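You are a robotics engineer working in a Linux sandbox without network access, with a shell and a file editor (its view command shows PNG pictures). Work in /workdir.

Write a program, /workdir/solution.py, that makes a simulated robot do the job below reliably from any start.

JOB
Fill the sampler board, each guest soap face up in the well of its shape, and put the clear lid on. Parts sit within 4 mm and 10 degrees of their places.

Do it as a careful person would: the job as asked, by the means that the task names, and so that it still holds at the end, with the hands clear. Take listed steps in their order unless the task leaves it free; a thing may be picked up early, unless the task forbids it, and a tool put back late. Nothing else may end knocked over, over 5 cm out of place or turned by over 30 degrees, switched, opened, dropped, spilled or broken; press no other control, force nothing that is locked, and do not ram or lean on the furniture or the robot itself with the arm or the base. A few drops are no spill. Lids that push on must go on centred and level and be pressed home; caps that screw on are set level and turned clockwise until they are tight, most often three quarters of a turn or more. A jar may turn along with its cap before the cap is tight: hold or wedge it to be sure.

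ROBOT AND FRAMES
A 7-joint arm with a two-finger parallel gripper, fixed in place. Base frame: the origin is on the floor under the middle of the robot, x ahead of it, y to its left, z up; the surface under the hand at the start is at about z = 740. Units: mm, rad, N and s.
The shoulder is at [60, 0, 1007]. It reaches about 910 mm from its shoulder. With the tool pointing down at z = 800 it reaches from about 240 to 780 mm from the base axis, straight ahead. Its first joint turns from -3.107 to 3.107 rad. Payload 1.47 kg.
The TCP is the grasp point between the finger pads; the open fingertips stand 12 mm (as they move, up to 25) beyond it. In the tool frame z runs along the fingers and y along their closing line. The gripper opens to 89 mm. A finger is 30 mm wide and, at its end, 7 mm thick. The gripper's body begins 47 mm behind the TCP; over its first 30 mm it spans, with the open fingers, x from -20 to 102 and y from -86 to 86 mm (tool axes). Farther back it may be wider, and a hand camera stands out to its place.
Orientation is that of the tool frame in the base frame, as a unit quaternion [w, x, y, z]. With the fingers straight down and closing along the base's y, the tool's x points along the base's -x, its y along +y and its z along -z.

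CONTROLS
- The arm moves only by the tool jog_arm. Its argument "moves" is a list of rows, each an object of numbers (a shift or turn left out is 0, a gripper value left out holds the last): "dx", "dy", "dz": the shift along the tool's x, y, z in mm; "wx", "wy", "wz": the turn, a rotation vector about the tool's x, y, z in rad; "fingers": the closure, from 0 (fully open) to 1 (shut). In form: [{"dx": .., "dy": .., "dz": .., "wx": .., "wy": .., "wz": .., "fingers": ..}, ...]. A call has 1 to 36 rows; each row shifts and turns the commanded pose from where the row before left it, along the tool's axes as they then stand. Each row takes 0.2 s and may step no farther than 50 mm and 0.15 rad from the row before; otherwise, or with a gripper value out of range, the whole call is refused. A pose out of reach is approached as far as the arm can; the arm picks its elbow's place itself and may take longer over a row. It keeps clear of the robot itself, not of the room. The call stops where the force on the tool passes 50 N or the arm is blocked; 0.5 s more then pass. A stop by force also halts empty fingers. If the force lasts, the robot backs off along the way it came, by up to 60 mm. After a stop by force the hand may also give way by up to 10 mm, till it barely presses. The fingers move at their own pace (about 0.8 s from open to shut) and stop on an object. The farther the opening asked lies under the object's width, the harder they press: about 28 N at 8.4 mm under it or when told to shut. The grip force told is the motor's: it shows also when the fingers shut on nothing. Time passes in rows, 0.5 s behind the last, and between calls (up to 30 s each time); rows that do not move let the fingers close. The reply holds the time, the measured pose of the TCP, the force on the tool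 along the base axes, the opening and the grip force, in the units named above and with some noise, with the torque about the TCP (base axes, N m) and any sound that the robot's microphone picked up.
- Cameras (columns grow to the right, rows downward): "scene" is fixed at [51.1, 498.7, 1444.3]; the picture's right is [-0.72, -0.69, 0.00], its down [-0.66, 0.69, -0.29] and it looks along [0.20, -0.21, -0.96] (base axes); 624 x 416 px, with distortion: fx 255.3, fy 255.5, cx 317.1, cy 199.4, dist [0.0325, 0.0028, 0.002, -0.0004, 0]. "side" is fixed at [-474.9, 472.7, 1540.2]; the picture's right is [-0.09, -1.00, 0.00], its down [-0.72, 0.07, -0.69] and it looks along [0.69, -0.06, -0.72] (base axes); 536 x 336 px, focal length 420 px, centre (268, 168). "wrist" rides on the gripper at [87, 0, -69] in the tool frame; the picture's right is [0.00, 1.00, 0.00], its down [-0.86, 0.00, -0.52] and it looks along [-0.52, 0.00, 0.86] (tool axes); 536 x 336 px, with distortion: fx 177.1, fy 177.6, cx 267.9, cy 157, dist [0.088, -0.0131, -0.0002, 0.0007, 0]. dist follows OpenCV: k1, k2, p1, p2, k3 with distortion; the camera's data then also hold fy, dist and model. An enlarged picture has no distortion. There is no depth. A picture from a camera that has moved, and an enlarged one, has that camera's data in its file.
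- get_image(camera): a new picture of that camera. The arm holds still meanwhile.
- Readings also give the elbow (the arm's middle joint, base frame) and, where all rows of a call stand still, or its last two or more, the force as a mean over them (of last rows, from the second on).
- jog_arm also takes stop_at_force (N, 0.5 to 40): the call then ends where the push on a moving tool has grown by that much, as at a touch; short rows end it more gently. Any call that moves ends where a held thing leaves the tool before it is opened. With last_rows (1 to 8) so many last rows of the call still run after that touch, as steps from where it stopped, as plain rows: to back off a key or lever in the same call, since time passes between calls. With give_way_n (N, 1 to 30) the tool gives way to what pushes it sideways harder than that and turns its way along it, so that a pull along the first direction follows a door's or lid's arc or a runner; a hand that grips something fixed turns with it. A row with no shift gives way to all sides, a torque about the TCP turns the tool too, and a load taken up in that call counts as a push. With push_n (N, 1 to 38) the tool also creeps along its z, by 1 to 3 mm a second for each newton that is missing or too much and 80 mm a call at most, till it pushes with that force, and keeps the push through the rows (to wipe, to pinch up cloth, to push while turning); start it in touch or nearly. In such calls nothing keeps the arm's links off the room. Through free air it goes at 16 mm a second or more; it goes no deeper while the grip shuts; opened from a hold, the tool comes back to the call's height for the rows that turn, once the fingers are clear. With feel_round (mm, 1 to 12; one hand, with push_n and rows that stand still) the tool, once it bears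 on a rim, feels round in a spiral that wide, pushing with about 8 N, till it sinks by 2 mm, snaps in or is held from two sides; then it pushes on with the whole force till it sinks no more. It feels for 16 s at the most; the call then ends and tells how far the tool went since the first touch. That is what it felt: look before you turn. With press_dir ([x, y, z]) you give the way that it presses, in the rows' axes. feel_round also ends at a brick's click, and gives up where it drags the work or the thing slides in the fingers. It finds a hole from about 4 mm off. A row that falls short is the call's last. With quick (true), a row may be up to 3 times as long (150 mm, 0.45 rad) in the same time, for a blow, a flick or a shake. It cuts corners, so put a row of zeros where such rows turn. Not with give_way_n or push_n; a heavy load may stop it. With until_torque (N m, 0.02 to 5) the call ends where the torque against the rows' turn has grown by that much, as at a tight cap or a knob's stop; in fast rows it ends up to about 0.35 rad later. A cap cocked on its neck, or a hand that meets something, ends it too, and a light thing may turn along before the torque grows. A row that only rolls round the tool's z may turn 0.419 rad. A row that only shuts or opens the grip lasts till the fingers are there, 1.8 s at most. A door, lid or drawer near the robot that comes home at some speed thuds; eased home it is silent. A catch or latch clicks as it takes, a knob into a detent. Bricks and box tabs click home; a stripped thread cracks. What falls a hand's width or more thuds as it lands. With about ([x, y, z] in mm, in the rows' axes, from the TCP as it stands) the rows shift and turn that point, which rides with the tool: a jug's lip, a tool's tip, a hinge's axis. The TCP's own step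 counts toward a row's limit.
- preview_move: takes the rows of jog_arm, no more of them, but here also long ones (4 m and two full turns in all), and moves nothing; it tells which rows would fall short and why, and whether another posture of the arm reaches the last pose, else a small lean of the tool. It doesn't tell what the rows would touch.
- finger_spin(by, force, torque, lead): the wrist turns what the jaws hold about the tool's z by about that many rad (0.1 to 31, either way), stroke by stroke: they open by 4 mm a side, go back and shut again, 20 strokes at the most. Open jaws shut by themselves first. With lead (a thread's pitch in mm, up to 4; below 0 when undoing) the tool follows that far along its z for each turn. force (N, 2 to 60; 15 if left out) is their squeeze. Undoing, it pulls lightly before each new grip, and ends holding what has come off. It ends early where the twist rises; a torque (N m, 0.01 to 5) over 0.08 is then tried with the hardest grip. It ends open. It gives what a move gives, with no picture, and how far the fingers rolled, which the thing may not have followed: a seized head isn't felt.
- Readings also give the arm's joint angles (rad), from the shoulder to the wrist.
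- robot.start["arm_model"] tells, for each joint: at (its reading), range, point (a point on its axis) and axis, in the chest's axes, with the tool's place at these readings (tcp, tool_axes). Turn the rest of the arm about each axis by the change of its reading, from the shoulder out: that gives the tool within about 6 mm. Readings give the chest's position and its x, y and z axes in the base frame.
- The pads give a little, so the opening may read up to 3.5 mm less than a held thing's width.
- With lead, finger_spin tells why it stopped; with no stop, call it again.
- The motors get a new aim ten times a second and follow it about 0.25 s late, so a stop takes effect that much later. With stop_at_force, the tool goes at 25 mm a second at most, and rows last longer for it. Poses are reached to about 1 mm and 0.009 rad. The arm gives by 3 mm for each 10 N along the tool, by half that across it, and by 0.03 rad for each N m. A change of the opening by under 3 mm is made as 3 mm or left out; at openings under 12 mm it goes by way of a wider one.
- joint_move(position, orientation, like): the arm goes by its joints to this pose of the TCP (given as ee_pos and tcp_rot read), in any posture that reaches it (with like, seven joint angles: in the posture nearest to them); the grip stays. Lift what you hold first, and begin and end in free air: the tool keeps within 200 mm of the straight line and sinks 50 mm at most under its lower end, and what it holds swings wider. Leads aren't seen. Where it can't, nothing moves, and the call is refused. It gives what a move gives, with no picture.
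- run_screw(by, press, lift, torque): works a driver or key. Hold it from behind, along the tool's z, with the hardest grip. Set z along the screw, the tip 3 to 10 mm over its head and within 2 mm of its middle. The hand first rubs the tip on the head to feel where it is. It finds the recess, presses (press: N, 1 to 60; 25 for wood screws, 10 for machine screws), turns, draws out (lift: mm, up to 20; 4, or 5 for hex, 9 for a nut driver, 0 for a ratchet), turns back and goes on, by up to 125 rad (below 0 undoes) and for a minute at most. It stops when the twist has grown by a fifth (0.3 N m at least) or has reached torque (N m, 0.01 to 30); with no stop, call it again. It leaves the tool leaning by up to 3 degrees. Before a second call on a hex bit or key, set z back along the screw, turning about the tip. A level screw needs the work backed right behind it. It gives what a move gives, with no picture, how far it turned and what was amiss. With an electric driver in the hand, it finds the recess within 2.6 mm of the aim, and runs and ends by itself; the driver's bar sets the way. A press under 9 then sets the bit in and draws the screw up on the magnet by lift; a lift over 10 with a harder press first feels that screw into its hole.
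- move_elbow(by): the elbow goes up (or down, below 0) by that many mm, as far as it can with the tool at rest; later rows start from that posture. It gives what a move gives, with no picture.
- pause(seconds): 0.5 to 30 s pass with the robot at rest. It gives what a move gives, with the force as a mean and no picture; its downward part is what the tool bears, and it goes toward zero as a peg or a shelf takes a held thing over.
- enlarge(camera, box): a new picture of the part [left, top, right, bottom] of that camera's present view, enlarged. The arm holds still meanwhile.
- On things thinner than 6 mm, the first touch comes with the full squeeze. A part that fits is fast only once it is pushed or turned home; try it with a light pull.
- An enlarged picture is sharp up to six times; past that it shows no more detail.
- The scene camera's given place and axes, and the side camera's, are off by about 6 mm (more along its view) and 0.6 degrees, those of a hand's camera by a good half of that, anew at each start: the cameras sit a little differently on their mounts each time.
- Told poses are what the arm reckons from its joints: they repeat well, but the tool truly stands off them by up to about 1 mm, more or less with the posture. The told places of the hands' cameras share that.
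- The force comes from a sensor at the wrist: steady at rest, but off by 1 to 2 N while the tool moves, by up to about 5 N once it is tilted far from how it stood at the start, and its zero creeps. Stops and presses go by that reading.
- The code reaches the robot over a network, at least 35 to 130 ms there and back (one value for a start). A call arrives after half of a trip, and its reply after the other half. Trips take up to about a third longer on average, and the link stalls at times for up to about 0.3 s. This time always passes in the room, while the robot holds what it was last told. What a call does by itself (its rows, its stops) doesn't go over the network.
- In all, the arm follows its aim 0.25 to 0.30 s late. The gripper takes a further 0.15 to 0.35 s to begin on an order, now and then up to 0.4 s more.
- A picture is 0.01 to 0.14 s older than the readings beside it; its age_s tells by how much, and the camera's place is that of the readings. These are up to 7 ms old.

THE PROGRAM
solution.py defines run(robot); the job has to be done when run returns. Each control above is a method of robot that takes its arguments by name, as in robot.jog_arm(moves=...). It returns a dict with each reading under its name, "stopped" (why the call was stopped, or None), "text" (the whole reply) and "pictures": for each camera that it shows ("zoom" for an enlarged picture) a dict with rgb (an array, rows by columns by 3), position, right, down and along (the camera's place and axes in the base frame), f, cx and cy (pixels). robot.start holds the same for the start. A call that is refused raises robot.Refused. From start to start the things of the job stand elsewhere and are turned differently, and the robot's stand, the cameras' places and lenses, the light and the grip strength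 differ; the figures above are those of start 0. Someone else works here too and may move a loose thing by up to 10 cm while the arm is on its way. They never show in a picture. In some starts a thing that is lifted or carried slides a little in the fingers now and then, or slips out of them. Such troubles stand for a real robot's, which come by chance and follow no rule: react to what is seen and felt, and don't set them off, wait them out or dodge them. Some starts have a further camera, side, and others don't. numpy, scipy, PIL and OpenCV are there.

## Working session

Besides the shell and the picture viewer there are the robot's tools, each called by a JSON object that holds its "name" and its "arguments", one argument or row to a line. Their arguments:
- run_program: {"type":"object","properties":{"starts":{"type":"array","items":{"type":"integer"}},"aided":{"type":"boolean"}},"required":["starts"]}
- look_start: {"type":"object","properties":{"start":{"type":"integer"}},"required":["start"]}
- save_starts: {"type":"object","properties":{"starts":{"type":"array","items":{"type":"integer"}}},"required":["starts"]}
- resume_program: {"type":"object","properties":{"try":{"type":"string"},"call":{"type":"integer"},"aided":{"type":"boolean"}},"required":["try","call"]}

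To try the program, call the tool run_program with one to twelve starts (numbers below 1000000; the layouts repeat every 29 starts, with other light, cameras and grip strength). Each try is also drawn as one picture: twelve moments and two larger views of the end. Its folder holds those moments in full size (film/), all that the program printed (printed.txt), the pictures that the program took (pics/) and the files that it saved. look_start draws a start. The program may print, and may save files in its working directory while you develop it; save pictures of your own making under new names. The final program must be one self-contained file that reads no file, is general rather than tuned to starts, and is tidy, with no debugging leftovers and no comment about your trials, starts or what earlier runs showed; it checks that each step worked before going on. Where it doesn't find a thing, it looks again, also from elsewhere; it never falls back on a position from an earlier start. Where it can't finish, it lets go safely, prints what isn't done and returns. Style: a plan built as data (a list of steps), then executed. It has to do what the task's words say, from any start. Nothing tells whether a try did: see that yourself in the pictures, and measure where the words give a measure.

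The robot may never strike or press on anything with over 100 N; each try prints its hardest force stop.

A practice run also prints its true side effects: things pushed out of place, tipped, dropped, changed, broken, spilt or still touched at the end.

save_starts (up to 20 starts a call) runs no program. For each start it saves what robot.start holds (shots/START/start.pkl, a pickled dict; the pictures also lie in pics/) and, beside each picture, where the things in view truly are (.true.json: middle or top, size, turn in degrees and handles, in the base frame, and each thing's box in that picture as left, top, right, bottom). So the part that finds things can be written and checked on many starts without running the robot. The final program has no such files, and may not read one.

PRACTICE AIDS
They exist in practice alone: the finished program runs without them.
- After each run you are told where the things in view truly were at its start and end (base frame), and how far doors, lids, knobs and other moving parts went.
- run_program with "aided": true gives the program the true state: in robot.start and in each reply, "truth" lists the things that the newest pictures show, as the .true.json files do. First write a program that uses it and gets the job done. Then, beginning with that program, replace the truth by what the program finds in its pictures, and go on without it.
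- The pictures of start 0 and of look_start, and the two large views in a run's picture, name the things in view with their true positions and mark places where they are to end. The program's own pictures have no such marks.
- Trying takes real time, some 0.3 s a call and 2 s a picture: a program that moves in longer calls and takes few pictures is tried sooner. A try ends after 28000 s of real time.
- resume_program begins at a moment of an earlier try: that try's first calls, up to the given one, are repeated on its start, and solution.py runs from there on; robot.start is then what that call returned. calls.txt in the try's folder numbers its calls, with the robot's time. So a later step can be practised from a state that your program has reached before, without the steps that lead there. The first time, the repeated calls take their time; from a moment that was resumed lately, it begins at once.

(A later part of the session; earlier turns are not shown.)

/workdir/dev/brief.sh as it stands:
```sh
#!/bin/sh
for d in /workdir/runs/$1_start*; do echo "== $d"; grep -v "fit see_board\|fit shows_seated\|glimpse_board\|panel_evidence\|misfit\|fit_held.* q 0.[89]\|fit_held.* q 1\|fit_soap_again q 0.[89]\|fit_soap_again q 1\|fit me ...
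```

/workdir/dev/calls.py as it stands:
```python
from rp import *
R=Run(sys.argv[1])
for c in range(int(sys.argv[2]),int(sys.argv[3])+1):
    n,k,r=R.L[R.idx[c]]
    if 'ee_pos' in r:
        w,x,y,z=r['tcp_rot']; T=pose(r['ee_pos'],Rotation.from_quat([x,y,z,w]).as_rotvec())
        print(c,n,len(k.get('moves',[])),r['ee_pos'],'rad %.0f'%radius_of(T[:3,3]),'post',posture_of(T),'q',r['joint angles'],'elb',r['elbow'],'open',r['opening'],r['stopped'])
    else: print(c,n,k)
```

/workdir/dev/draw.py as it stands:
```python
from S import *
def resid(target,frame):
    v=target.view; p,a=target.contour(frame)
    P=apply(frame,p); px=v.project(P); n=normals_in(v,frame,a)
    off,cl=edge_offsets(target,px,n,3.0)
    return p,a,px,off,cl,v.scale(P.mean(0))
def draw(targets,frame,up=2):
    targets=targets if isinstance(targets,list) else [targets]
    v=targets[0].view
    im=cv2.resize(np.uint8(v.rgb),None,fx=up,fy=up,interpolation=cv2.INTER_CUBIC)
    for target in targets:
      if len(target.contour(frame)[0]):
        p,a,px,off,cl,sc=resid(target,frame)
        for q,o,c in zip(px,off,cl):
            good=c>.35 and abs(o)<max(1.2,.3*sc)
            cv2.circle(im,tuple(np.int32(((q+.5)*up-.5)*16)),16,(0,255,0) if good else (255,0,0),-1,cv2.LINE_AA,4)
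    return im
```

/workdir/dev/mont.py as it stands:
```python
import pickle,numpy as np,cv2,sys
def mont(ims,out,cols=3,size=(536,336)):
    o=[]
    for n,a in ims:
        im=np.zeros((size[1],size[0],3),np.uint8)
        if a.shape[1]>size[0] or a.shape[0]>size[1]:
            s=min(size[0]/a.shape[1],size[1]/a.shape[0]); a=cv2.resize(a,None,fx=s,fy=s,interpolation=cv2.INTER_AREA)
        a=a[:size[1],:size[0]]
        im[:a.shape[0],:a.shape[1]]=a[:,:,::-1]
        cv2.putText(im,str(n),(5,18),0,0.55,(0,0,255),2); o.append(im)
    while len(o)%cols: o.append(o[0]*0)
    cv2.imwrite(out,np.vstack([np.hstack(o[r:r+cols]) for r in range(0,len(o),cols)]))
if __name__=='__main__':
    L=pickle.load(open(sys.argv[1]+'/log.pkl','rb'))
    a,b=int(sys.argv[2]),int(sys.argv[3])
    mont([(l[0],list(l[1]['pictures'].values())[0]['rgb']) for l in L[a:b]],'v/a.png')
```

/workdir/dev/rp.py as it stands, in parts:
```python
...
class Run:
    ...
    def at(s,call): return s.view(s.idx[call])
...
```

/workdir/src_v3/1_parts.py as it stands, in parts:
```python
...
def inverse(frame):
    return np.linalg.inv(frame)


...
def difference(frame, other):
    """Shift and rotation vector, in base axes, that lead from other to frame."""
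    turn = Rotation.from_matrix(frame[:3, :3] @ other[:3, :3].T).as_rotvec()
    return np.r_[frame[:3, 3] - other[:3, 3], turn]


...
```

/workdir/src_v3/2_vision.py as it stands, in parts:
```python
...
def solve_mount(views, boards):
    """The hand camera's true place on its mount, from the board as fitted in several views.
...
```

```bash
cd /workdir && dev/brief.sh 015 120 | grep -v "^done: seat\|colour_area\|slipped out\|STRESS\|fit find_lid\|check_lid\|pick ('lid'\|fit_fallen_lid q 0.[89]\|fit_fallen_lid q 1\|fit_standing_soap .* face \(1.00\|0.9\)" 
```

```text
== /workdir/runs/015_start1
 [32] untwist twist 0.09 roll -0.01 
 [104] fit_soap_again q 0.17 n 190 [ 0.06 -0.3 -0.03 -0. -0. 39.39] 
seat the clover soap: the clover is not where it was
 [129] fit_fallen_soap clover q 0.90 n 478 [704.82 167.95 759.54] yaw 52 tilt 30 (5.4 s)
 [129] best_move cost 9.6 direct (3.3 s)
 [134] pick ('clover', ([704.82, 167.95, 759.54]), 'tilt 0.20 width 41.2 opening 41.2 roll -0.79 twist 0.12', ([-0.39, -
 [141] best_move cost 12.1 stop [528.28 436.25 740.35] yaw 80 tilt 0 
 [146] pick ('diamond', ([709.41, 550.76, 740.22]), 'tilt 0.60 width 28.9 opening 28.8 roll -0.13 twist 0.16', ([ 0.07, 
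 [149] short [ 0.07 -0.05 11.94 -3.78 -0.11 4.61]
 [172] best_move cost 9.0 stop [528.28 436.25 740.35] yaw -140 tilt 0 
 [177] pick ('square', ([758.33, 417.64, 740.17]), 'tilt 0.60 width 34.0 opening 34.1 roll -0.88 twist 0.43', ([-0.29, -
 [180] short [ 0.29 0.37 11. 3.75 0.6 2.85]
 [198] fit_standing_soap square q 0.43 n 184 face 0.83 [-1.04 7.69 0.01] 
 [204] fit_fallen_soap square q 0.87 n 474 [602.71 233.21 772.87] yaw 88 tilt 90 (5.1 s)
 [204] best_move cost 13.0 stop [492.08 83.1 755.37] yaw -60 tilt 41 (2.9 s)
 [209] pick ('square', ([602.71, 233.21, 772.87]), 'tilt 0.15 width 24.6 opening 23.9 roll 0.26 twist 0.05', ([-0.58, -0
 [212] short [ 0.47 0.25 10.34 0.54 -0. 1.49]
 [252] best_move cost 6.3 stop [496.62 467.93 740.35] yaw 180 tilt 0 
 [257] pick ('oval', ([563.78, 569.36, 740.04]), 'tilt 0.37 width 28.0 opening 27.9 roll -1.09 twist 0.46', ([-0.07, -0.
 [260] short [ 0.28 0.85 10.28 0.39 -2.78 -0.53]
 [277] short [-0.47 0.5 8.67 -0.59 1.07 -4.09]
 [298] fit_fallen_soap clover q 0.96 n 483 [706.11 168.5 761.49] yaw 17 tilt 1 (5.2 s)
done: put the lid on
calls 354 pics 148 real 527 cpu 68
== /workdir/runs/015_start11
 [54] pick ('triangle', ([164.41, 718.56, 739.62]), 'tilt 0.15 width 36.7 opening 36.8 roll 0.15 twist 0.20', ([ 0.24, -
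 [71] pick ('heart', ([123.2 , 451.7 , 739.61]), 'tilt 0.23 width 35.7 opening 35.6 roll 2.46 twist 0.13', ([-0.26, -0.2
 [78] best_move cost 9.4 direct 
 [83] pick ('heart', ([406.25, 500.01, 739.61]), 'tilt 0.23 width 35.7 opening 35.6 roll 1.18 twist 0.20', ([-0.72, -0.2
 [113] fit_fallen_soap hexagon q 0.93 n 456 [466.71 551.22 760.95] yaw 49 tilt 0 (4.4 s)
 [130] best_move cost 5.9 direct 
 [135] pick ('clover', ([113.94, 606.64, 739.95]), 'tilt 0.38 width 34.4 opening 34.4 roll -1.32 twist 0.43', ([-0.05, -
 [148] fit_fallen_soap clover q 0.86 n 482 [467.94 592.29 761.29] yaw 76 tilt 1 (5.4 s)
 [148] best_move cost 6.0 direct 
 [153] pick ('clover', ([467.94, 592.29, 761.29]), 'tilt 0.39 width 34.4 opening 34.4 roll 1.27 twist 0.46', ([-0.25, -0
 [170] pick ('diamond', ([244.61, 726.13, 739.89]), 'tilt 0.23 width 28.9 opening 28.8 roll 0.28 twist 0.27', ([-1.1 , -
 [186] pick ('square', ([ 40.18, 539.58, 739.57]), 'tilt 0.22 width 34.0 opening 34.0 roll -1.62 twist 0.05', ([-0.67, -
 [200] best_move cost 5.5 direct 
 [205] pick ('drop', ([229.15, 506.56, 739.99]), 'tilt 0.30 width 29.0 opening 28.8 roll 2.01 twist 0.68', ([ 0.39, -0.4
done: put the lid on
calls 300 pics 136 real 401 cpu 51
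== /workdir/runs/015_start17
 [14] untwist twist 0.09 roll 0.01 
 [51] best_move cost 8.0 direct 
 [56] pick ('triangle', ([602.03, 617.12, 740.84]), 'tilt 0.45 width 36.7 opening 36.7 roll -0.05 twist 0.13', ([ 0.69, 
 [102] fit_fallen_soap hexagon q 0.95 n 456 [542.14 166.19 762.6 ] yaw 37 tilt 1 (4.7 s)
 [131] fit_standing_soap clover q 0.31 n 189 face 0.88 [-5.51 5.08 0.12] 
 [137] fit_fallen_soap clover q 0.96 n 481 [491.83 292.67 762.74] yaw 4 tilt 1 (5.5 s)
 [149] fit_standing_soap clover q 0.24 n 190 face 0.85 [ 9.08 14.54 0.02] 
 [155] fit_fallen_soap clover q 0.96 n 451 [498.13 275.02 761.76] yaw 10 tilt 32 (5.7 s)
 [155] best_move cost 6.2 stop [699.2 31.99 740.73] yaw -140 tilt 0 (4.1 s)
 [160] pick ('clover', ([498.13, 275.02, 761.76]), 'tilt 0.21 width 41.2 opening 41.2 roll 1.43 twist 0.23', ([ 1.02, -0
 [161] stop: stopped in row 21: the held thing left the tool; the commanded pose is now the measured on [-0.7, -0.2, 0.2
 [161] short [-14.11 15.26 2.79 19.21 -59.23 152.63]
 [185] fit_fallen_soap diamond q 0.96 n 447 [544.42 72.28 762.59] yaw 112 tilt 0 (8.0 s)
 [185] best_move cost 5.6 direct 
 [236] fit_fallen_soap drop q 0.92 n 420 [484.46 203.91 773.61] yaw -55 tilt 90 (12.7 s)
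 [236] best_move cost 16.0 stop [499.01 408.98 748.89] yaw 0 tilt 41 
 [244] short [ 0.58 -0.39 12.62 1.53 -2.97 1.52]
 [256] fit_fallen_soap drop q 0.95 n 420 [499.86 407.91 742.07] yaw -1 tilt 0 (12.0 s)
 [262] stop: stopped in row 4: the held thing left the tool; the commanded pose is now the measured one [-0.5, -0.1, -0.
 [262] short [ 5.68 160.21 -0.37 -2.08 -7.46 1304.29]
 [274] fit_fallen_soap drop q 0.98 n 420 [496.79 397.55 741.81] yaw -5 tilt 1 (11.8 s)
 [345] untwist twist 0.16 roll 0.02 
 [355] stop: stopped in row 4: the held thing left the tool; the commanded pose is now the measured one [-0.6, -0.3, -0.
 [355] short [ 31.46 -60.31 14.12 46.61 168.94 -322.01]
done: put the lid on
calls 385 pics 163 real 594 cpu 111
== /workdir/runs/015_start19
 [26] untwist twist 0.05 roll 0.01 
 [35] fit_fallen_soap moon q 0.98 n 483 [353.44 462.3 763.05] yaw -114 tilt 54 (15.5 s)
 [35] best_move cost 7.4 direct (4.3 s)
 [40] fit_soap_again q 0.79 n 168 [ 0.21 0.28 0.22 -0.24 -0. -3.81] 
 [40] pick ('moon', ([353.44, 462.3 , 763.05]), 'tilt 0.50 width 44.0 opening 44.0 roll 0.85 twist 0.10', ([-0.68, -0.3 
 [70] fit_fallen_soap star q 0.94 n 465 [287.24 602.32 757.99] yaw 52 tilt 90 (5.7 s)
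 [70] best_move cost 13.7 stop [528.28 436.25 752.28] yaw -40 tilt 41 (3.7 s)
 [78] short [-0.1 1.02 11.23 -1.72 -1.57 2.9 ]
 [153] fit_fallen_soap hexagon q 0.96 n 456 [217.99 531.13 761.18] yaw 22 tilt 0 (4.4 s)
 [176] stop: stopped in row 11: the held thing left the tool; the commanded pose is now the measured on [-0.7, 0.1, 0.3]
 [186] best_move cost 13.1 direct 
 [191] pick ('diamond', ([228.44, 771.18, 740.17]), 'tilt 0.38 width 49.6 opening 49.6 roll -0.04 twist 0.03', ([-1.04, 
 [206] fit_fallen_soap diamond q 0.99 n 442 [301.98 496.48 771.48] yaw 168 tilt 86 (7.6 s)
 [206] best_move cost 13.2 stop [528.28 436.25 754.73] yaw 80 tilt 41 (2.2 s)
 [211] fit_soap_again q 0.78 n 119 [ -0.05 -0.49 -0.06 -0.02 0.01 -40.78] 
 [211] pick ('diamond', ([301.98, 496.48, 771.48]), 'tilt 0.10 width 24.6 opening 24.1 roll 1.10 twist 0.37', ([-1.25, -
 [214] short [ 0.77 0.17 11.78 -1.03 3.84 3.1 ]
 [226] fit_fallen_soap diamond q 1.00 n 447 [532.63 422.28 754.19] yaw 92 tilt 90 (6.9 s)
 [226] best_move cost 14.8 stop [528.28 436.25 752.35] yaw 80 tilt 41 
 [231] pick ('diamond', ([532.63, 422.28, 754.19]), 'tilt 0.24 width 24.6 opening 24.1 roll -0.21 twist 0.04', ([-0.57, 
 [244] fit_fallen_soap diamond q 0.97 n 447 [528.51 428.94 754.33] yaw 89 tilt 90 (7.0 s)
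 [244] best_move cost 14.8 stop [528.28 436.25 752.35] yaw 80 tilt 41 
 [249] pick ('diamond', ([528.51, 428.94, 754.33]), 'tilt 0.23 width 24.6 opening 24.1 roll -0.27 twist 0.01', ([ -0.8 ,
 [252] short [-0.4 0.42 11.26 -2.96 -3.69 -0.82]
 [267] stop: stopped in row 1: the held thing left the tool; the commanded pose is now the measured one [-0.6, -0.3, 0.6
 [267] short [ 0.28 -0.25 40.11 2.91 7.15 -11.58]
 [278] pick ('square', ([289.23, 726.11, 740.04]), 'tilt 0.23 width 34.0 opening 34.0 roll 0.02 twist 0.26', ([-0.44, -0
 [310] fit_fallen_soap drop q 0.90 n 420 [377.93 380.28 764.41] yaw -99 tilt 180 (12.2 s)
 [310] best_move cost 46.8 stop [411.21 327.19 765.78] yaw 60 tilt 103 (2.2 s)
 [315] pick ('drop', ([377.93, 380.28, 764.41]), 'tilt 0.34 width 29.0 opening 28.9 roll 0.14 twist 0.25', ([ -0.14, -0.
 [318] short [-0.77 0.62 12.12 -2.91 -1.67 4.04]
 [330] fit_fallen_soap drop q 0.99 n 420 [381.77 319.59 751.37] yaw 146 tilt 90 (10.9 s)
 [330] best_move cost 16.7 stop [411.21 327.19 748.42] yaw 60 tilt 41 
 [338] short [ 0.68 -0.48 11.29 2.95 -2.5 -1.49]
 [341] short [ -1.39 -1.58 -17.49 -0.41 -0.71 -1.58]
seat the drop soap: a move fell short (out of reach)
 [352] stop: stopped in row 4: the held thing left the tool; the commanded pose is now the measured one [-0.6, 0.4, 0.2]
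 [352] short [ 210.2 -183.57 0.93 4.23 -5.69 1582.07]
 [358] best_move cost 12.3 direct 
 [363] pick ('oval', ([ 50.3 , 797.95, 740.04]), 'tilt 0.45 width 31.8 opening 30.7 roll 0.45 twist 0.59', ([ -0.14, -0.
 [378] fit_fallen_soap oval q 0.94 n 435 [264.15 647.38 764.02] yaw -63 tilt 179 (6.4 s)
 [378] best_move cost 42.3 stop [499.01 408.98 761.15] yaw 100 tilt 108 (3.6 s)
 [383] pick ('oval', ([264.15, 647.38, 764.02]), 'tilt 0.71 width 45.0 opening 45.1 roll 1.79 twist 0.79', ([-0.67, -0.0
 [396] fit_fallen_soap oval q 0.94 n 435 [441.23 454.71 763.85] yaw -109 tilt 180 (6.4 s)
 [396] best_move cost 40.6 stop [499.01 408.98 767.49] yaw -120 tilt 103 (3.4 s)
 [401] pick ('oval', ([441.23, 454.71, 763.85]), 'tilt 0.35 width 28.0 opening 28.1 roll -0.41 twist 0.26', ([-0.09, 0.0
 [404] short [ 0.42 0.97 11.47 1.83 -0.01 1.36]
 [416] fit_fallen_soap oval q 0.97 n 435 [495.15 413.02 762.53] yaw 60 tilt 90 (6.1 s)
 [416] best_move cost 11.3 stop [499.01 408.98 754.26] yaw 0 tilt 38 (3.0 s)
 [421] pick ('oval', ([495.15, 413.02, 762.53]), 'tilt 0.35 width 28.0 opening 28.1 roll 1.88 twist 0.63', ([-0.61, 0.14
 [424] short [ 0.09 0.16 11.1 -1.36 -0.21 4.47]
done: put the lid on
calls 508 pics 204 real 825 cpu 167
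== /workdir/runs/015_start2
 [14] untwist twist 0.14 roll 0.02 
 [67] best_move cost 7.5 direct 
 [72] pick ('heart', ([467.56, 680.37, 740.52]), 'tilt 0.45 width 35.7 opening 35.6 roll 0.67 twist 0.53', ([-0.37, -0.1
 [83] untwist twist 0.16 roll -0.02 
 [151] fit_soap_again q 0.75 n 146 [ -0.98 1.02 -0.13 -0.1 0.09 -11.26] 
 [164] fit_fallen_soap diamond q 0.82 n 447 [534.26 201.19 755.95] yaw 1 tilt 20 (9.1 s)
 [164] best_move cost 5.2 stop [665.47 207.39 740.63] yaw 20 tilt 0 (3.4 s)
 [169] fit_soap_again q 0.69 n 173 [-0.76 -0.34 -0.34 0.14 -0.21 -7.72] 
 [169] pick ('diamond', ([534.26, 201.19, 755.95]), 'tilt 0.14 width 28.9 opening 29.2 roll 0.29 twist 0.24', ([-1.16, 0
 [172] short [ 0.72 0.46 11.82 -3.92 2.17 -1. ]
 [232] fit_fallen_soap drop q 0.93 n 420 [446.86 144.13 752.46] yaw -127 tilt 90 (12.1 s)
 [232] best_move cost 18.0 stop [536.55 57.46 748.92] yaw -140 tilt 41 (2.3 s)
 [237] pick ('drop', ([446.86, 144.13, 752.46]), 'tilt 0.22 width 24.6 opening 23.9 roll -0.50 twist 0.50', ([ 0.68, 0.3
 [240] short [ 0.11 0.73 12.19 -0.04 -1.91 0.71]
done: put the lid on
calls 314 pics 131 real 462 cpu 63
== /workdir/runs/015_start20
 [14] untwist twist 0.12 roll -0.01 
 [35] fit_fallen_soap moon q 0.99 n 483 [485.73 29.08 758.91] yaw 92 tilt 41 (15.4 s)
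 [35] best_move cost 4.6 stop [557.65 402.43 739.85] yaw 80 tilt 0 (3.0 s)
 [40] fit_soap_again q 0.76 n 179 [-0.57 0.62 0.08 -0.37 -0.06 7.96] 
 [40] pick ('moon', ([485.73, 29.08, 758.91]), 'tilt 0.35 width 44.0 opening 44.0 roll -0.05 twist 0.14', ([-0.29, 0.26,
 [43] short [ 0.38 0.2 10.19 0.2 -0.52 1.38]
 [55] fit_fallen_soap moon q 0.92 n 495 [558.03 402.53 737.32] yaw 79 tilt 1 (15.3 s)
 [91] fit_fallen_soap star q 0.93 n 504 [651.4 19.96 758.92] yaw 45 tilt 0 (5.3 s)
 [121] fit_fallen_soap triangle q 0.91 n 459 [529.95 193.52 737.55] yaw 17 tilt 0 (7.4 s)
 [163] fit_fallen_soap hexagon q 0.97 n 456 [408.64 602.8 737.17] yaw 41 tilt 0 (3.8 s)
 [181] fit_fallen_soap hexagon q 0.94 n 456 [548.68 204.17 737.84] yaw 10 tilt 1 (3.8 s)
 [195] fit_standing_soap hexagon q 0.36 n 187 face 0.89 [-1.26 -1.7 -0.15] 
 [201] fit_fallen_soap hexagon q 0.98 n 418 [592.16 160.91 755.72] yaw -8 tilt 90 (4.1 s)
 [201] best_move cost 13.8 stop [557.65 402.43 751.87] yaw 60 tilt 41 (2.1 s)
 [209] short [ 0.74 1.22 8.54 2.6 -4.6 -1.96]
 [221] fit_fallen_soap hexagon q 0.94 n 456 [560.21 401.9 737.3 ] yaw 60 tilt 1 (3.7 s)
 [261] fit_fallen_soap diamond q 0.99 n 447 [705.6 254.81 737.15] yaw -7 tilt 0 (7.6 s)
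 [274] fit_standing_soap diamond q 0.28 n 197 face 0.00 [-0.13 -1.8 0.01] 
 [340] fit_fallen_soap oval q 0.92 n 435 [777.19 458.3 737.33] yaw 12 tilt 3 (6.5 s)
 [340] best_move cost 18.8 stop [608.93 329.05 739.85] yaw 120 tilt 0 (3.2 s)
 [345] pick ('oval', ([777.19, 458.3 , 737.33]), 'tilt 0.74 width 45.0 opening 45.2 roll -0.96 twist 0.13', ([ 0.03, 0.1
 [348] short [ 0.68 -0.1 10.17 0.33 2.18 -2.35]
 [353] untwist twist 0.13 roll -0.01 
 [362] fit_fallen_soap oval q 0.87 n 435 [610.73 327.89 737.19] yaw 121 tilt 1 (6.4 s)
 [380] fit_fallen_soap oval q 0.79 n 435 [562.46 97.89 772.01] yaw -11 tilt 2 (6.6 s)
done: put the lid on
calls 464 pics 199 real 760 cpu 147
== /workdir/runs/015_start28
 [32] untwist twist 0.11 roll -0.01 
 [59] fit_fallen_soap triangle q 0.96 n 459 [413.18 438.33 740.7 ] yaw 76 tilt 1 (6.6 s)
 [96] fit_fallen_soap heart q 0.98 n 456 [640.9 278.31 764.44] yaw -62 tilt 180 (15.2 s)
 [96] best_move cost 44.7 stop [457.12 47.88 765.27] yaw 120 tilt 103 (2.6 s)
 [101] pick ('heart', ([640.9 , 278.31, 764.44]), 'tilt 0.35 width 37.3 opening 37.2 roll 0.77 twist 0.20', ([ 0.3 , 0.0
 [104] short [-0.1 -0.3 10.65 -2.71 5.23 2.79]
 [116] untwist twist 0.16 roll -0.02 
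 [118] fit_fallen_soap heart q 1.00 n 441 [467.26 45.53 753.35] yaw 160 tilt 90 (16.5 s)
 [118] best_move cost 16.0 stop [457.12 47.88 750.93] yaw -140 tilt 41 (2.2 s)
 [123] pick ('heart', ([467.26, 45.53, 753.35]), 'tilt 0.18 width 24.6 opening 23.9 roll 0.23 twist 0.17', ([ 1.31, 0.25
 [126] short [-0.35 0.32 9.98 3.8 -3.7 -1.92]
 [238] fit_fallen_soap drop q 0.95 n 420 [567.92 124.52 764.86] yaw -51 tilt 180 (12.1 s)
 [238] best_move cost 39.3 stop [576.26 62.25 767.8 ] yaw 40 tilt 103 (2.5 s)
 [243] fit_soap_again q 0.64 n 120 [-0.2 -0.49 -0.17 -0.06 -0.03 4.74] 
 [243] pick ('drop', ([567.92, 124.52, 764.86]), 'tilt 0.34 width 29.0 opening 28.8 roll 1.09 twist 0.28', ([ 0.09, 0.08
 [246] short [ 0.39 -0.83 11.75 -1.44 2. -1.31]
 [258] fit_fallen_soap drop q 0.98 n 420 [593.35 67.55 751.98] yaw 98 tilt 90 (11.8 s)
 [258] best_move cost 16.1 stop [576.26 62.25 751.4 ] yaw 80 tilt 41 
 [263] pick ('drop', ([593.35, 67.55, 751.98]), 'tilt 0.32 width 24.6 opening 23.9 roll 0.26 twist 0.19', ([ 0.36, -0.02
 [266] short [ 0.15 -0.02 11.01 -0.21 -1.13 -2.45]
 [278] fit_fallen_soap drop q 0.97 n 420 [573.72 71.11 751.77] yaw 86 tilt 89 (10.7 s)
 [278] best_move cost 16.1 stop [576.26 62.25 748.63] yaw 100 tilt 41 
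 [286] short [ 0.12 0.36 11.88 -3.34 -0.74 -1.19]
 [310] best_move cost 17.0 stop [496.62 467.93 740.48] yaw 160 tilt 0 (3.1 s)
 [315] fit_soap_again q 0.55 n 75 [ 6.89 4.7 -0. 0. -0. 451.96] 
 [315] pick ('oval', ([656.24, 599.02, 740.37]), 'tilt 0.52 width 40.8 opening 27.6 roll -0.27 twist 0.13', ([ 0.3 , -0.
 [321] untwist twist 0.14 roll -0.02 
done: put the lid on
calls 387 pics 161 real 684 cpu 127
== /workdir/runs/015_start7
 [21] stop: stopped in row 5: the held thing left the tool; the commanded pose is now the measured one [-0.1, 0.1, -0.1]
 [26] untwist twist 0.12 roll -0.01 
 [31] best_move cost 2.3 stop [486.22 297.89 741.33] yaw 40 tilt 0 
 [39] short [ 0.97 -0.57 12.25 -6.16 -3.75 -2.76]
 [51] stop: stopped in row 7: the held thing left the tool; the commanded pose is now the measured one [0.2, 0.0, -0.3] 
 [51] short [-198.81 157.7 -0.75 4.67 4.79 1587.51]
 [110] fit_fallen_soap triangle q 0.94 n 459 [702.94 14.8 758.98] yaw 3 tilt 20 (6.7 s)
 [115] fit_soap_again q 0.77 n 160 [-0.55 -0.07 -0.21 -0.04 -0.08 -5.55] 
 [115] pick ('triangle', ([702.94, 14.8 , 758.98]), 'tilt 0.21 width 36.7 opening 36.9 roll 0.80 twist 0.11', ([ 0.14, -
 [117] fit_held_soap q 0.76 n 186 [-0.26 0.11 0.32 1.3 3.49 -3.94] 
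 [120] fit_held_soap q 0.78 n 186 [ 0.09 -0.02 -0.12 -0.61 -3.71 0.71] 
 [145] fit_fallen_soap heart q 0.97 n 468 [501.73 132.78 759.05] yaw -47 tilt 90 (16.2 s)
 [145] best_move cost 13.6 stop [559.28 253.62 753.48] yaw 60 tilt 41 (2.4 s)
 [153] short [ 0.07 -0.2 10.63 -4.08 -2.2 -1. ]
 [207] fit_fallen_soap hexagon q 0.96 n 456 [649.04 82.77 759.92] yaw 2 tilt 27 (3.7 s)
 [207] best_move cost 4.2 direct (2.6 s)
 [212] pick ('hexagon', ([649.04, 82.77, 759.92]), 'tilt 0.24 width 36.4 opening 36.5 roll -2.34 twist 0.24', ([ 0.12, -
 [218] short [1.16 0.43 5.36 5.67 0.01 3.2 ]
 [304] fit_fallen_soap drop q 0.93 n 420 [479.97 135.76 752.61] yaw 45 tilt 90 (12.3 s)
 [304] best_move cost 16.3 stop [452.29 199.27 749.49] yaw 120 tilt 41 (2.3 s)
 [312] short [ 0.4 -0.28 11.02 0.05 3.24 -2.19]
 [335] best_move cost 4.0 direct 
 [340] pick ('oval', ([672.39, 442.58, 741.05]), 'tilt 0.23 width 28.0 opening 27.9 roll 0.24 twist 0.50', ([ 0.29, -0.0
 [353] fit_fallen_soap oval q 0.97 n 435 [694.65 82.73 760.77] yaw 176 tilt 44 (6.4 s)
 [353] best_move cost 13.8 stop [665.47 207.39 743.91] yaw 140 tilt 8 (3.6 s)
 [358] fit_soap_again q 0.47 n 81 [-3.48 1.23 0.1 -0.03 -0.09 86.34] 
 [358] pick ('oval', ([694.65, 82.73, 760.77]), 'tilt 0.20 width 40.8 opening 28.3 roll 2.12 twist 0.64', ([ 0.23, 0.86,
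 [361] short [-0. 0.75 11.04 -3.48 1.61 1.35]
 [405] untwist twist 0.15 roll -0.02 
done: put the lid on
calls 433 pics 178 real 687 cpu 106
```

```bash
cd /workdir && grep -h solve_mount runs/01[345]_*/printed.txt | sed 's/array//g;s/np.float64//g' | cut -c1-150; echo; head -14 runs/015_start20/printed.txt | cut -c1-140; grep -n "fit_standing" runs/015_start20/printed.txt | cut -c1-120; echo; awk '/\[27[0-9]\]|\[28[0-5]\]/' runs/015_start1/printed.txt | cut -c1-170; echo; awk '/\[21[2-9]\]|\[22[0-6]\]/' runs/015_start7/printed.txt | cut -c1-170; cd dev; python3 calls.py 15.19 336 344 | cut -c1-220
```

```text
   [12] solve_mount (([-0.8 , -0.51, -2.86,  5.91, -2.49, -3.88]), ([ 434.77, -302.17,  740.35]), (-52.33), (0.41)) 
   [12] solve_mount (([-2.49, -0.96, -2.11,  4.14, -1.68,  0.05]), ([487.28,  49.62, 740.98]), (-89.99), (0.4)) 
   [12] solve_mount (([ 0.96, -0.64, -2.32,  6.84,  0.41, -5.72]), ([492.16,  19.11, 740.53]), (3.68), (0.68)) 
   [12] solve_mount (([ 0.39,  2.76, -1.27, -0.27, -0.67,  0.94]), ([546.51, 105.19, 740.11]), (-8.76), (0.51)) 
   [12] solve_mount (([-1.8 ,  2.47, -0.83, -5.76,  4.43, -2.36]), ([593.22, 200.49, 740.35]), (146.89), (0.63)) 
   [12] solve_mount (([-5.52,  0.25, -4.93,  1.58, -2.46,  5.94]), ([484.31, 577.21, 739.88]), (170.54), (0.47)) 
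   [12] solve_mount (([ 0.01, -1.21, -1.67, -0.1 ,  1.51, -1.31]), ([529.77, 156.01, 740.73]), (-89.73), (1.02)) 
   [12] solve_mount (([-1.63, -2.48,  1.62, -6.77,  1.73,  0.17]), ([244.14, 523.54, 740.26]), (-44.29), (0.4)) 
   [12] solve_mount (([-3.76,  0.31,  2.74,  3.49, -3.18,  4.46]), ([416.82, 224.06, 740.63]), (2.48), (0.93)) 
   [12] solve_mount (([-1.49, -1.75,  0.56, -1.71,  1.49, -5.75]), ([607.04,  59.24, 739.85]), (-179.11), (1.5)) 
   [12] solve_mount (([-2.22, -0.89,  9.72, -0.92,  0.46, -0.05]), ([432.42, 200.32, 740.48]), (-166.29), (0.5)) 
   [12] solve_mount (([-2.14,  1.88,  7.5 ,  2.03, -5.9 , -3.35]), ([641.91,  48.14, 741.33]), (1.32), (0.39)) 

done: look over the table
   [2] fit see_board      q 0.59 n 743 [  2.02  -3.86   0.75 -23.17  -2.36  12.15]
   [2] fit see_board      q 0.59 n 743 [  0.04  -1.86   0.76 -23.    -2.23  12.14]
   [2] fit see_board      q 1.00 n 760 [ 0.17 -1.86  0.92 -7.31 -1.83  9.72]
   [4] fit see_board      q 1.00 n 782 [ 0.04  0.22  0.41 -0.59 -0.96 -0.32]
   [6] fit see_board      q 1.00 n 950 [ 1.92  1.12 -0.91  3.39  1.27 -0.09]
   [8] fit see_board      q 1.00 n 851 [-0.32  0.54  0.3   1.29 -1.1   1.12]
   [10] fit see_board      q 1.00 n 919 [-2.69  1.26  0.8  -5.23  0.35 -0.58]
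   [12] fit see_board      q 1.00 n 950 [-0.03  0.35 -0.26  2.96  3.15  0.76]
   [12] solve_mount (array([-1.49, -1.75,  0.56, -1.71,  1.49, -5.75]), array([607.04,  59.24, 739.85]), np.float64(-179.11), np.float64(1.5
done: measure the board
   [14] untwist twist 0.12 roll -0.01 
   [17] fit_standing_soap moon q 0.90 n 189 face 1.00 [ 2.11 -0.51 -0.33] 
   [17] panel_evidence 18.2 
13:   [17] fit_standing_soap moon q 0.90 n 189 face 1.00 [ 2.11 -0.51 -0.33] 
23:   [29] fit_standing_soap moon q 0.37 n 198 face 1.00 [ 5.02 -2.44 -0.04] 
38:   [49] fit_standing_soap moon q 0.75 n 205 face 1.00 [-1.45 -1.19 -0.45] 
61:   [73] fit_standing_soap star q 0.90 n 192 face 1.00 [-0.32 -0.29 -0.51] 
71:   [85] fit_standing_soap star q 0.29 n 195 face 1.00 [1.57 1.76 0.04] 
103:   [115] fit_standing_soap triangle q 0.72 n 187 face 1.00 [ 0.24 -0.8  -0.47] 
123:   [137] fit_standing_soap heart q 0.85 n 179 face 1.00 [-3.32 -0.45 -0.46] 
142:   [157] fit_standing_soap hexagon q 0.65 n 186 face 0.97 [-0.32 -0.37 -0.57] 
157:   [175] fit_standing_soap hexagon q 0.69 n 186 face 0.96 [-0.12 -0.42 -0.59] 
172:   [195] fit_standing_soap hexagon q 0.36 n 187 face 0.89 [-1.26 -1.7  -0.15] 
187:   [215] fit_standing_soap hexagon q 0.64 n 186 face 0.96 [-0.59 -0.03 -0.54] 
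208:   [238] fit_standing_soap clover q 0.90 n 196 face 1.00 [-0.14 -0.3  -0.49] 
222:   [255] fit_standing_soap diamond q 0.72 n 173 face 1.00 [ 0.85 -0.28 -0.5 ] 
237:   [274] fit_standing_soap diamond q 0.28 n 197 face 0.00 [-0.13 -1.8   0.01] 
239:   [281] fit_standing_soap diamond q 0.92 n 182 face 1.00 [ 1.34 -0.08 -0.61] 
255:   [299] fit_standing_soap square q 0.89 n 184 face 1.00 [ 0.93  2.02 -0.53] 
268:   [315] fit_standing_soap drop q 0.98 n 167 face 1.00 [ 2.86 -1.23 -0.04] 
285:   [334] fit_standing_soap oval q 0.55 n 187 face 1.00 [-1.51 -0.79 -0.36] 
301:   [356] fit_standing_soap oval q 0.69 n 164 face 1.00 [-0.32  0.36 -0.47] 
316:   [374] fit_standing_soap oval q 0.40 n 159 face 1.00 [-1.61 -6.84 -0.05] 

   [271] fit_soap_again q 0.89 n 153 [-0.06  0.44  0.   -0.02 -0.01 -0.57] 
   [271] pick ('oval', array([497.28, 469.25, 740.01]), 'tilt 0.00 width 28.0 opening 27.9 roll 0.73 twist 0.04', array([-0.15, -0.29, -0.16, -0.93,  1.8 ,  1.77])) 
   [273] fit_held_soap q 0.86 n 153 [-0.01  0.03 -0.08  0.46  2.9  -0.25] 
   [274] fit see_board      q 0.89 n 395 [-0.92 -0.59 -0.17  0.04  0.11  0.14]
   [274] misfit 1.60 [ 0.57  1.47 59.16  4.56  4.27 -1.52]
   [276] fit_held_soap q 0.86 n 153 [-0.02 -0.03  0.08  1.47 -1.48  1.8 ] 
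   [276] fit glimpse_board  q 0.82 n  33 [ 0.18 -0.3   0.06  0.02  0.05  0.29]
   [276] misfit 0.84 [-0.21 -0.77 13.3  -5.55 -0.4  -3.19]
   [277] stop: stopped in row 8: the force on the tool changed by as much as was asked; the commanded pos [-0.2, 0.6, -0.1] 27.9
   [277] short [-0.47  0.5   8.67 -0.59  1.07 -4.09]
   [281] fit_held_soap q 0.86 n 153 [ 0.01  0.01 -0.05 -0.5   2.56 -0.45] 
   [282] fit see_board      q 0.88 n 414 [-0.2  -0.02  0.03 -0.14 -0.03 -0.1 ]
   [282] misfit 1.09 [ 1.04  0.06 59.19  4.99 -2.46 -2.63]
   [284] fit_held_soap q 0.87 n 153 [ 0.05 -0.01  0.01 -0.13  1.17  0.74] 
   [284] fit glimpse_board  q 0.85 n  35 [ 0.19  0.19 -0.09 -0.03 -0.03 -0.31]
   [284] misfit 0.56 [-0.38 -0.29 14.46 -2.33 -3.52  5.37]
   [285] stop: stopped in row 12: the force on the tool changed by as much as was asked; the commanded po [-0.3, -0.5, 0.2] 27.9
   [285] short [-0.09 -0.22  1.09 -3.34  0.92  0.51]

   [212] fit_soap_again q 0.92 n 164 [ -0.18   0.08  -0.16   0.14  -0.3  -15.17] 
   [212] pick ('hexagon', array([649.04,  82.77, 759.92]), 'tilt 0.24 width 36.4 opening 36.5 roll -2.34 twist 0.24', array([ 0.12, -0.07,  0.71,  5.55, -3.23, 11.86])) 
   [214] fit_held_soap q 0.84 n 160 [ -0.15  -0.01  -0.1    3.63 -12.12  -7.77] 
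   [215] fit see_board      q 1.00 n 617 [-0.18  0.1  -0.03 -0.02 -0.08 -0.55]
   [215] misfit 0.73 [-0.38  0.44 59.22 -1.62  9.86  7.3 ]
   [217] fit_held_soap q 0.92 n 160 [-0.06 -0.03  0.08  1.7  -1.21  2.95] 
   [217] fit glimpse_board  q 1.00 n  65 [ 0.19 -0.06  0.06  0.04  0.02 -0.29]
   [217] misfit 0.47 [-0.32  0.24 14.64  1.9   1.68 -3.63]
   [218] stop: stopped in row 7: the force on the tool changed by as much as was asked; the commanded pos [-0.6, -0.6, -0.3] 36.5
   [218] short [1.16 0.43 5.36 5.67 0.01 3.2 ]
   [222] fit_held_soap q 0.86 n 160 [ 0.08  0.01 -0.07  0.01  2.92 -3.04] 
   [223] fit see_board      q 1.00 n 621 [ 0.07 -0.06  0.13 -0.07 -0.17  0.11]
   [223] misfit 1.07 [-1.03  0.04 59.65 -3.88 -0.5  -1.88]
   [225] fit_held_soap q 0.93 n 160 [-0.05 -0.04 -0.    1.76 -3.41  1.82] 
   [225] fit glimpse_board  q 1.00 n  61 [ 0.03  0.19  0.02 -0.    0.01 -0.15]
   [225] misfit 0.83 [-0.11 -0.76 14.57 -3.82  4.27 -2.73]
336 jog_arm 18 [426.5, 334.4, 848.9] rad 496 post [ 0.184  0.826 -1.788] q [0.78, 1.044, -0.227, 0.881, 0.271, 2.079, 1.649] elb [267.1, 188.0, 1110.0] open 24.1 None
337 jog_arm 16 [426.7, 335.6, 791.9] rad 497 post [ 0.185  0.824 -1.788] q [0.782, 1.117, -0.218, 0.911, 0.274, 1.976, 1.639] elb [271.2, 192.8, 1089.0] open 24.1 None
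338 jog_arm 18 [426.6, 335.2, 778.6] rad 497 post [ 0.184  0.826 -1.789] q [0.78, 1.138, -0.216, 0.911, 0.276, 1.955, 1.637] elb [272.0, 193.9, 1083.0] open 24.1 stopped in row 12: the force on the tool changed by as muc
339 jog_arm 4 [426.6, 335.1, 778.6] rad 497 post [ 0.184  0.826 -1.789] q [0.78, 1.138, -0.216, 0.913, 0.276, 1.955, 1.637] elb [272.0, 193.9, 1083.0] open 24.1 None
340 jog_arm 4 [426.6, 335.1, 778.6] rad 497 post [ 0.184  0.826 -1.789] q [0.78, 1.138, -0.216, 0.913, 0.276, 1.955, 1.637] elb [272.0, 193.9, 1083.0] open 30.7 None
341 jog_arm 11 [444.7, 344.8, 827.6] rad 517 post [ 0.177  0.827 -1.781] q [0.679, 1.342, -0.07, 0.38, 0.199, 2.258, 1.74] elb [294.0, 183.7, 1021.9] open 30.7 None
342 jog_arm 3 [443.5, 343.8, 844.7] rad 515 post [ 0.176  0.828 -1.779] q [0.672, 1.292, -0.026, 0.424, 0.161, 2.264, 1.749] elb [292.9, 183.0, 1037.1] open 30.7 None
343 jog_arm 3 [443.6, 343.9, 844.7] rad 515 post [ 0.176  0.828 -1.779] q [0.672, 1.293, -0.026, 0.424, 0.161, 2.264, 1.749] elb [292.9, 183.0, 1037.1] open 30.7 None
344 jog_arm 10 [403.6, 322.6, 863.2] rad 471 post [ 0.004 -0.    -1.599] q [0.579, 0.145, 0.176, 2.187, -0.03, 0.812, 1.62] elb [132.9, 59.1, 1289.0] open 88.8 None
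```

```bash
cd /workdir/dev && cat > t15.py <<'EOF'
from rp import *
for name in sys.argv[1:]:
    R=Run(name)
    F=[f for f in R.fits if f['who']=='see_board' and f['call'] in (4,6,8,10,12)]
    V=[R.at(f['call']) for f in F]; B=[f['frame'] for f in F]
    c,b,d=solve_mount(V,B)
    T=[t for t in R.start['truth'] if 'board' in t['name']][0]
    print(name,'corr',difference(c,np.eye(4))*[1,1,1,1e3,1e3,1e3],'board',b[:3,3],'true',T['centre'],T['yaw'],round(d,2))
    for f,v,bb in zip(F,V,B):
        r=R.L[R.idx[f['call']]][2]; rp=R.L[R.idx[f['call']-1]][2]
        g=v.told@c@inverse(v.frame)@bb
        print('   ',f['call'],difference(g,b)*[1,1,1,1e3,1e3,1e3],'age',list(r['pictures'].values())[0].get('age_s'),'q',rp['joint angles'], 'moved',np.round(np.array(r.get('ee_pos',rp['ee_pos']))-rp['ee_pos'],1))
EOF
python3 t15.py 15.20 15.17 15.2 15.28 15.7; python3 -c "
from rp import *
R=Run('15.20'); print(R.L[R.idx[4]][2].keys(), R.L[R.idx[4]][2]['pictures']['zoom'].keys()); print({k:v for k,v in R.start['pictures']['wrist'].items() if k!='rgb'})"
```

```text
15.20 corr [-1.491 -1.745  0.559 -1.715  1.485 -5.748] board [607.041  59.239 739.846] true [606.0, 60.0, 750.0] -179.0 1.5
    4 [ 0.039 -0.515  0.208 -6.385 -0.972 -0.408] age 0.107 q [1.22, 0.482, -1.344, 1.77, 0.489, 1.288, -0.347] moved [0. 0. 0.]
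    6 [-0.127 -0.265 -0.731 -6.128  0.238 -0.512] age 0.125 q [0.86, 0.443, -0.965, 1.791, 0.403, 1.117, -1.745] moved [0. 0. 0.]
    8 [-0.065 -0.02  -0.482 -4.372  0.861 -0.136] age 0.094 q [1.007, 0.728, -0.944, 1.471, 0.3, 1.311, -1.325] moved [0. 0. 0.]
    10 [ 0.125  0.012  0.88  -7.085 -1.105  0.251] age 0.1 q [1.491, 1.079, -1.518, 1.871, 0.777, 1.141, 0.972] moved [0. 0. 0.]
    12 [ 0.068  0.203  0.122 -3.825 -0.911  0.801] age 0.116 q [1.208, 0.913, -1.463, 1.686, 0.923, 1.414, 1.204] moved [0. 0. 0.]
15.17 corr [ 0.006 -1.207 -1.675 -0.099  1.514 -1.314] board [529.771 156.012 740.734] true [530.0, 157.0, 750.0] -89.0 1.02
    4 [-0.186  0.203  0.315  1.03   4.082  0.342] age 0.019 q [1.386, -0.038, -1.052, 2.011, -0.033, 1.154, 0.026] moved [0. 0. 0.]
    6 [ 0.029  0.172  0.383  1.717 -2.027  0.203] age 0.038 q [1.199, 0.183, -1.004, 2.04, 0.187, 1.009, -1.62] moved [0. 0. 0.]
    8 [ 0.138 -0.002  0.302  1.661 -1.746  0.255] age 0.027 q [1.372, 0.51, -0.955, 1.759, 0.141, 1.203, -1.222] moved [0. 0. 0.]
    10 [ 0.066 -0.087 -0.677  1.469  1.65  -0.727] age 0.018 q [1.918, 0.937, -1.569, 2.107, 0.649, 1.031, 1.033] moved [0. 0. 0.]
    12 [-0.204 -0.129 -0.292  1.589  5.468 -0.071] age 0.029 q [1.637, 0.749, -1.518, 1.934, 0.792, 1.274, 1.223] moved [0. 0. 0.]
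15.2 corr [-3.757  0.309  2.742  3.494 -3.179  4.463] board [416.821 224.064 740.632] true [418.0, 223.0, 750.0] 2.0 0.93
    4 [0.03  0.229 0.303 1.806 1.645 0.231] age 0.027 q [1.215, -0.33, -0.599, 2.257, -0.201, 1.162, 0.173] moved [0. 0. 0.]
    6 [0.101 0.154 0.08  2.675 1.708 0.315] age 0.034 q [1.419, -0.215, -0.925, 2.292, -0.201, 0.99, -1.332] moved [0. 0. 0.]
    8 [-0.088 -0.184 -0.451  3.678  1.48   0.231] age 0.028 q [1.538, 0.154, -0.716, 2.035, -0.175, 1.15, -0.958] moved [0. 0. 0.]
    10 [-0.13   0.046 -0.088  2.097  1.195 -0.896] age 0.042 q [1.655, -0.117, -0.773, 2.347, -0.583, 0.99, 1.974] moved [0. 0. 0.]
    12 [-0.111  0.053  0.182  3.93   3.433  0.11 ] age 0.03 q [1.585, -0.18, -0.901, 2.271, -0.171, 0.988, 1.927] moved [0. 0. 0.]
15.28 corr [-2.217 -0.893  9.718 -0.917  0.465 -0.048] board [432.424 200.324 740.478] true [433.0, 201.0, 750.0] -166.0 0.5
    4 [-0.012  0.15  -0.05  -0.097  0.462  0.128] age 0.132 q [0.546, -0.253, -0.054, 2.222, -0.012, 1.171, 0.007] moved [0. 0. 0.]
    6 [ 0.124 -0.03  -0.022 -1.159 -1.394 -0.238] age 0.13 q [0.611, -0.12, -0.209, 2.262, -0.028, 1.0, -1.47] moved [0. 0. 0.]
    8 [-0.004 -0.064 -0.193  0.03  -0.085 -0.279] age 0.111 q [0.78, 0.112, 0.017, 2.016, -0.278, 1.194, -0.88] moved [0. 0. 0.]
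    10 [-0.157 -0.033  0.002 -0.553 -0.525 -0.044] age 0.124 q [0.749, -0.093, 0.061, 2.347, -0.487, 0.96, 1.902] moved [0. 0. 0.]
    12 [ 0.075 -0.005  0.283  2.65   0.295  0.432] age 0.13 q [0.661, -0.106, -0.08, 2.248, -0.009, 0.997, 1.801] moved [0. 0. 0.]
15.7 corr [-2.14   1.88   7.496  2.026 -5.9   -3.354] board [641.915  48.137 741.334] true [643.0, 48.0, 750.0] 1.0 0.39
    4 [-0.144 -0.081  0.124  0.628  0.416  0.412] age 0.043 q [0.267, 0.302, -0.227, 1.588, 0.068, 1.258, -0.045] moved [0. 0. 0.]
    6 [ 0.01   0.123  0.033 -0.136  0.338 -0.046] age 0.03 q [0.049, 0.407, -0.049, 1.602, 0.023, 1.134, -1.478] moved [0. 0. 0.]
    8 [ 0.004 -0.027 -0.222  0.409  0.271  0.257] age 0.031 q [0.384, 0.665, -0.108, 1.227, -0.202, 1.395, -1.045] moved [0. 0. 0.]
    10 [ 0.096 -0.046 -0.014 -0.763 -0.415 -0.621] age 0.034 q [0.846, 0.468, -0.627, 1.747, -0.162, 0.976, 1.576] moved [0. 0. 0.]
    12 [ 0.01   0.094  0.132  2.839  0.584 -0.003] age 0.024 q [0.59, 0.476, -0.562, 1.573, 0.272, 1.169, 1.595] moved [0. 0. 0.]
dict_keys(['stopped', '1.84 times; it has an f, cx and cy of its own', 'truth', 'pictures']) dict_keys(['position', 'right', 'down', 'along', 'f', 'cx', 'cy', 'age_s', 'rgb'])
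{'position': array([ 381.2,   31.1, 1127.6]), 'right': array([ 0.002,  1.   , -0.004]), 'down': array([0.856, 0.   , 0.516]), 'along': array([ 0.516, -0.005, -0.856]), 'f': 177.1, 'cx': 267.9, 'cy': 157.0, 'fy': 177.6, 'dist': array([ 0.088, -0.013, -0.   ,  0.001,  0.   ]), 'model': 'radial', 'age_s': 0.118}
```

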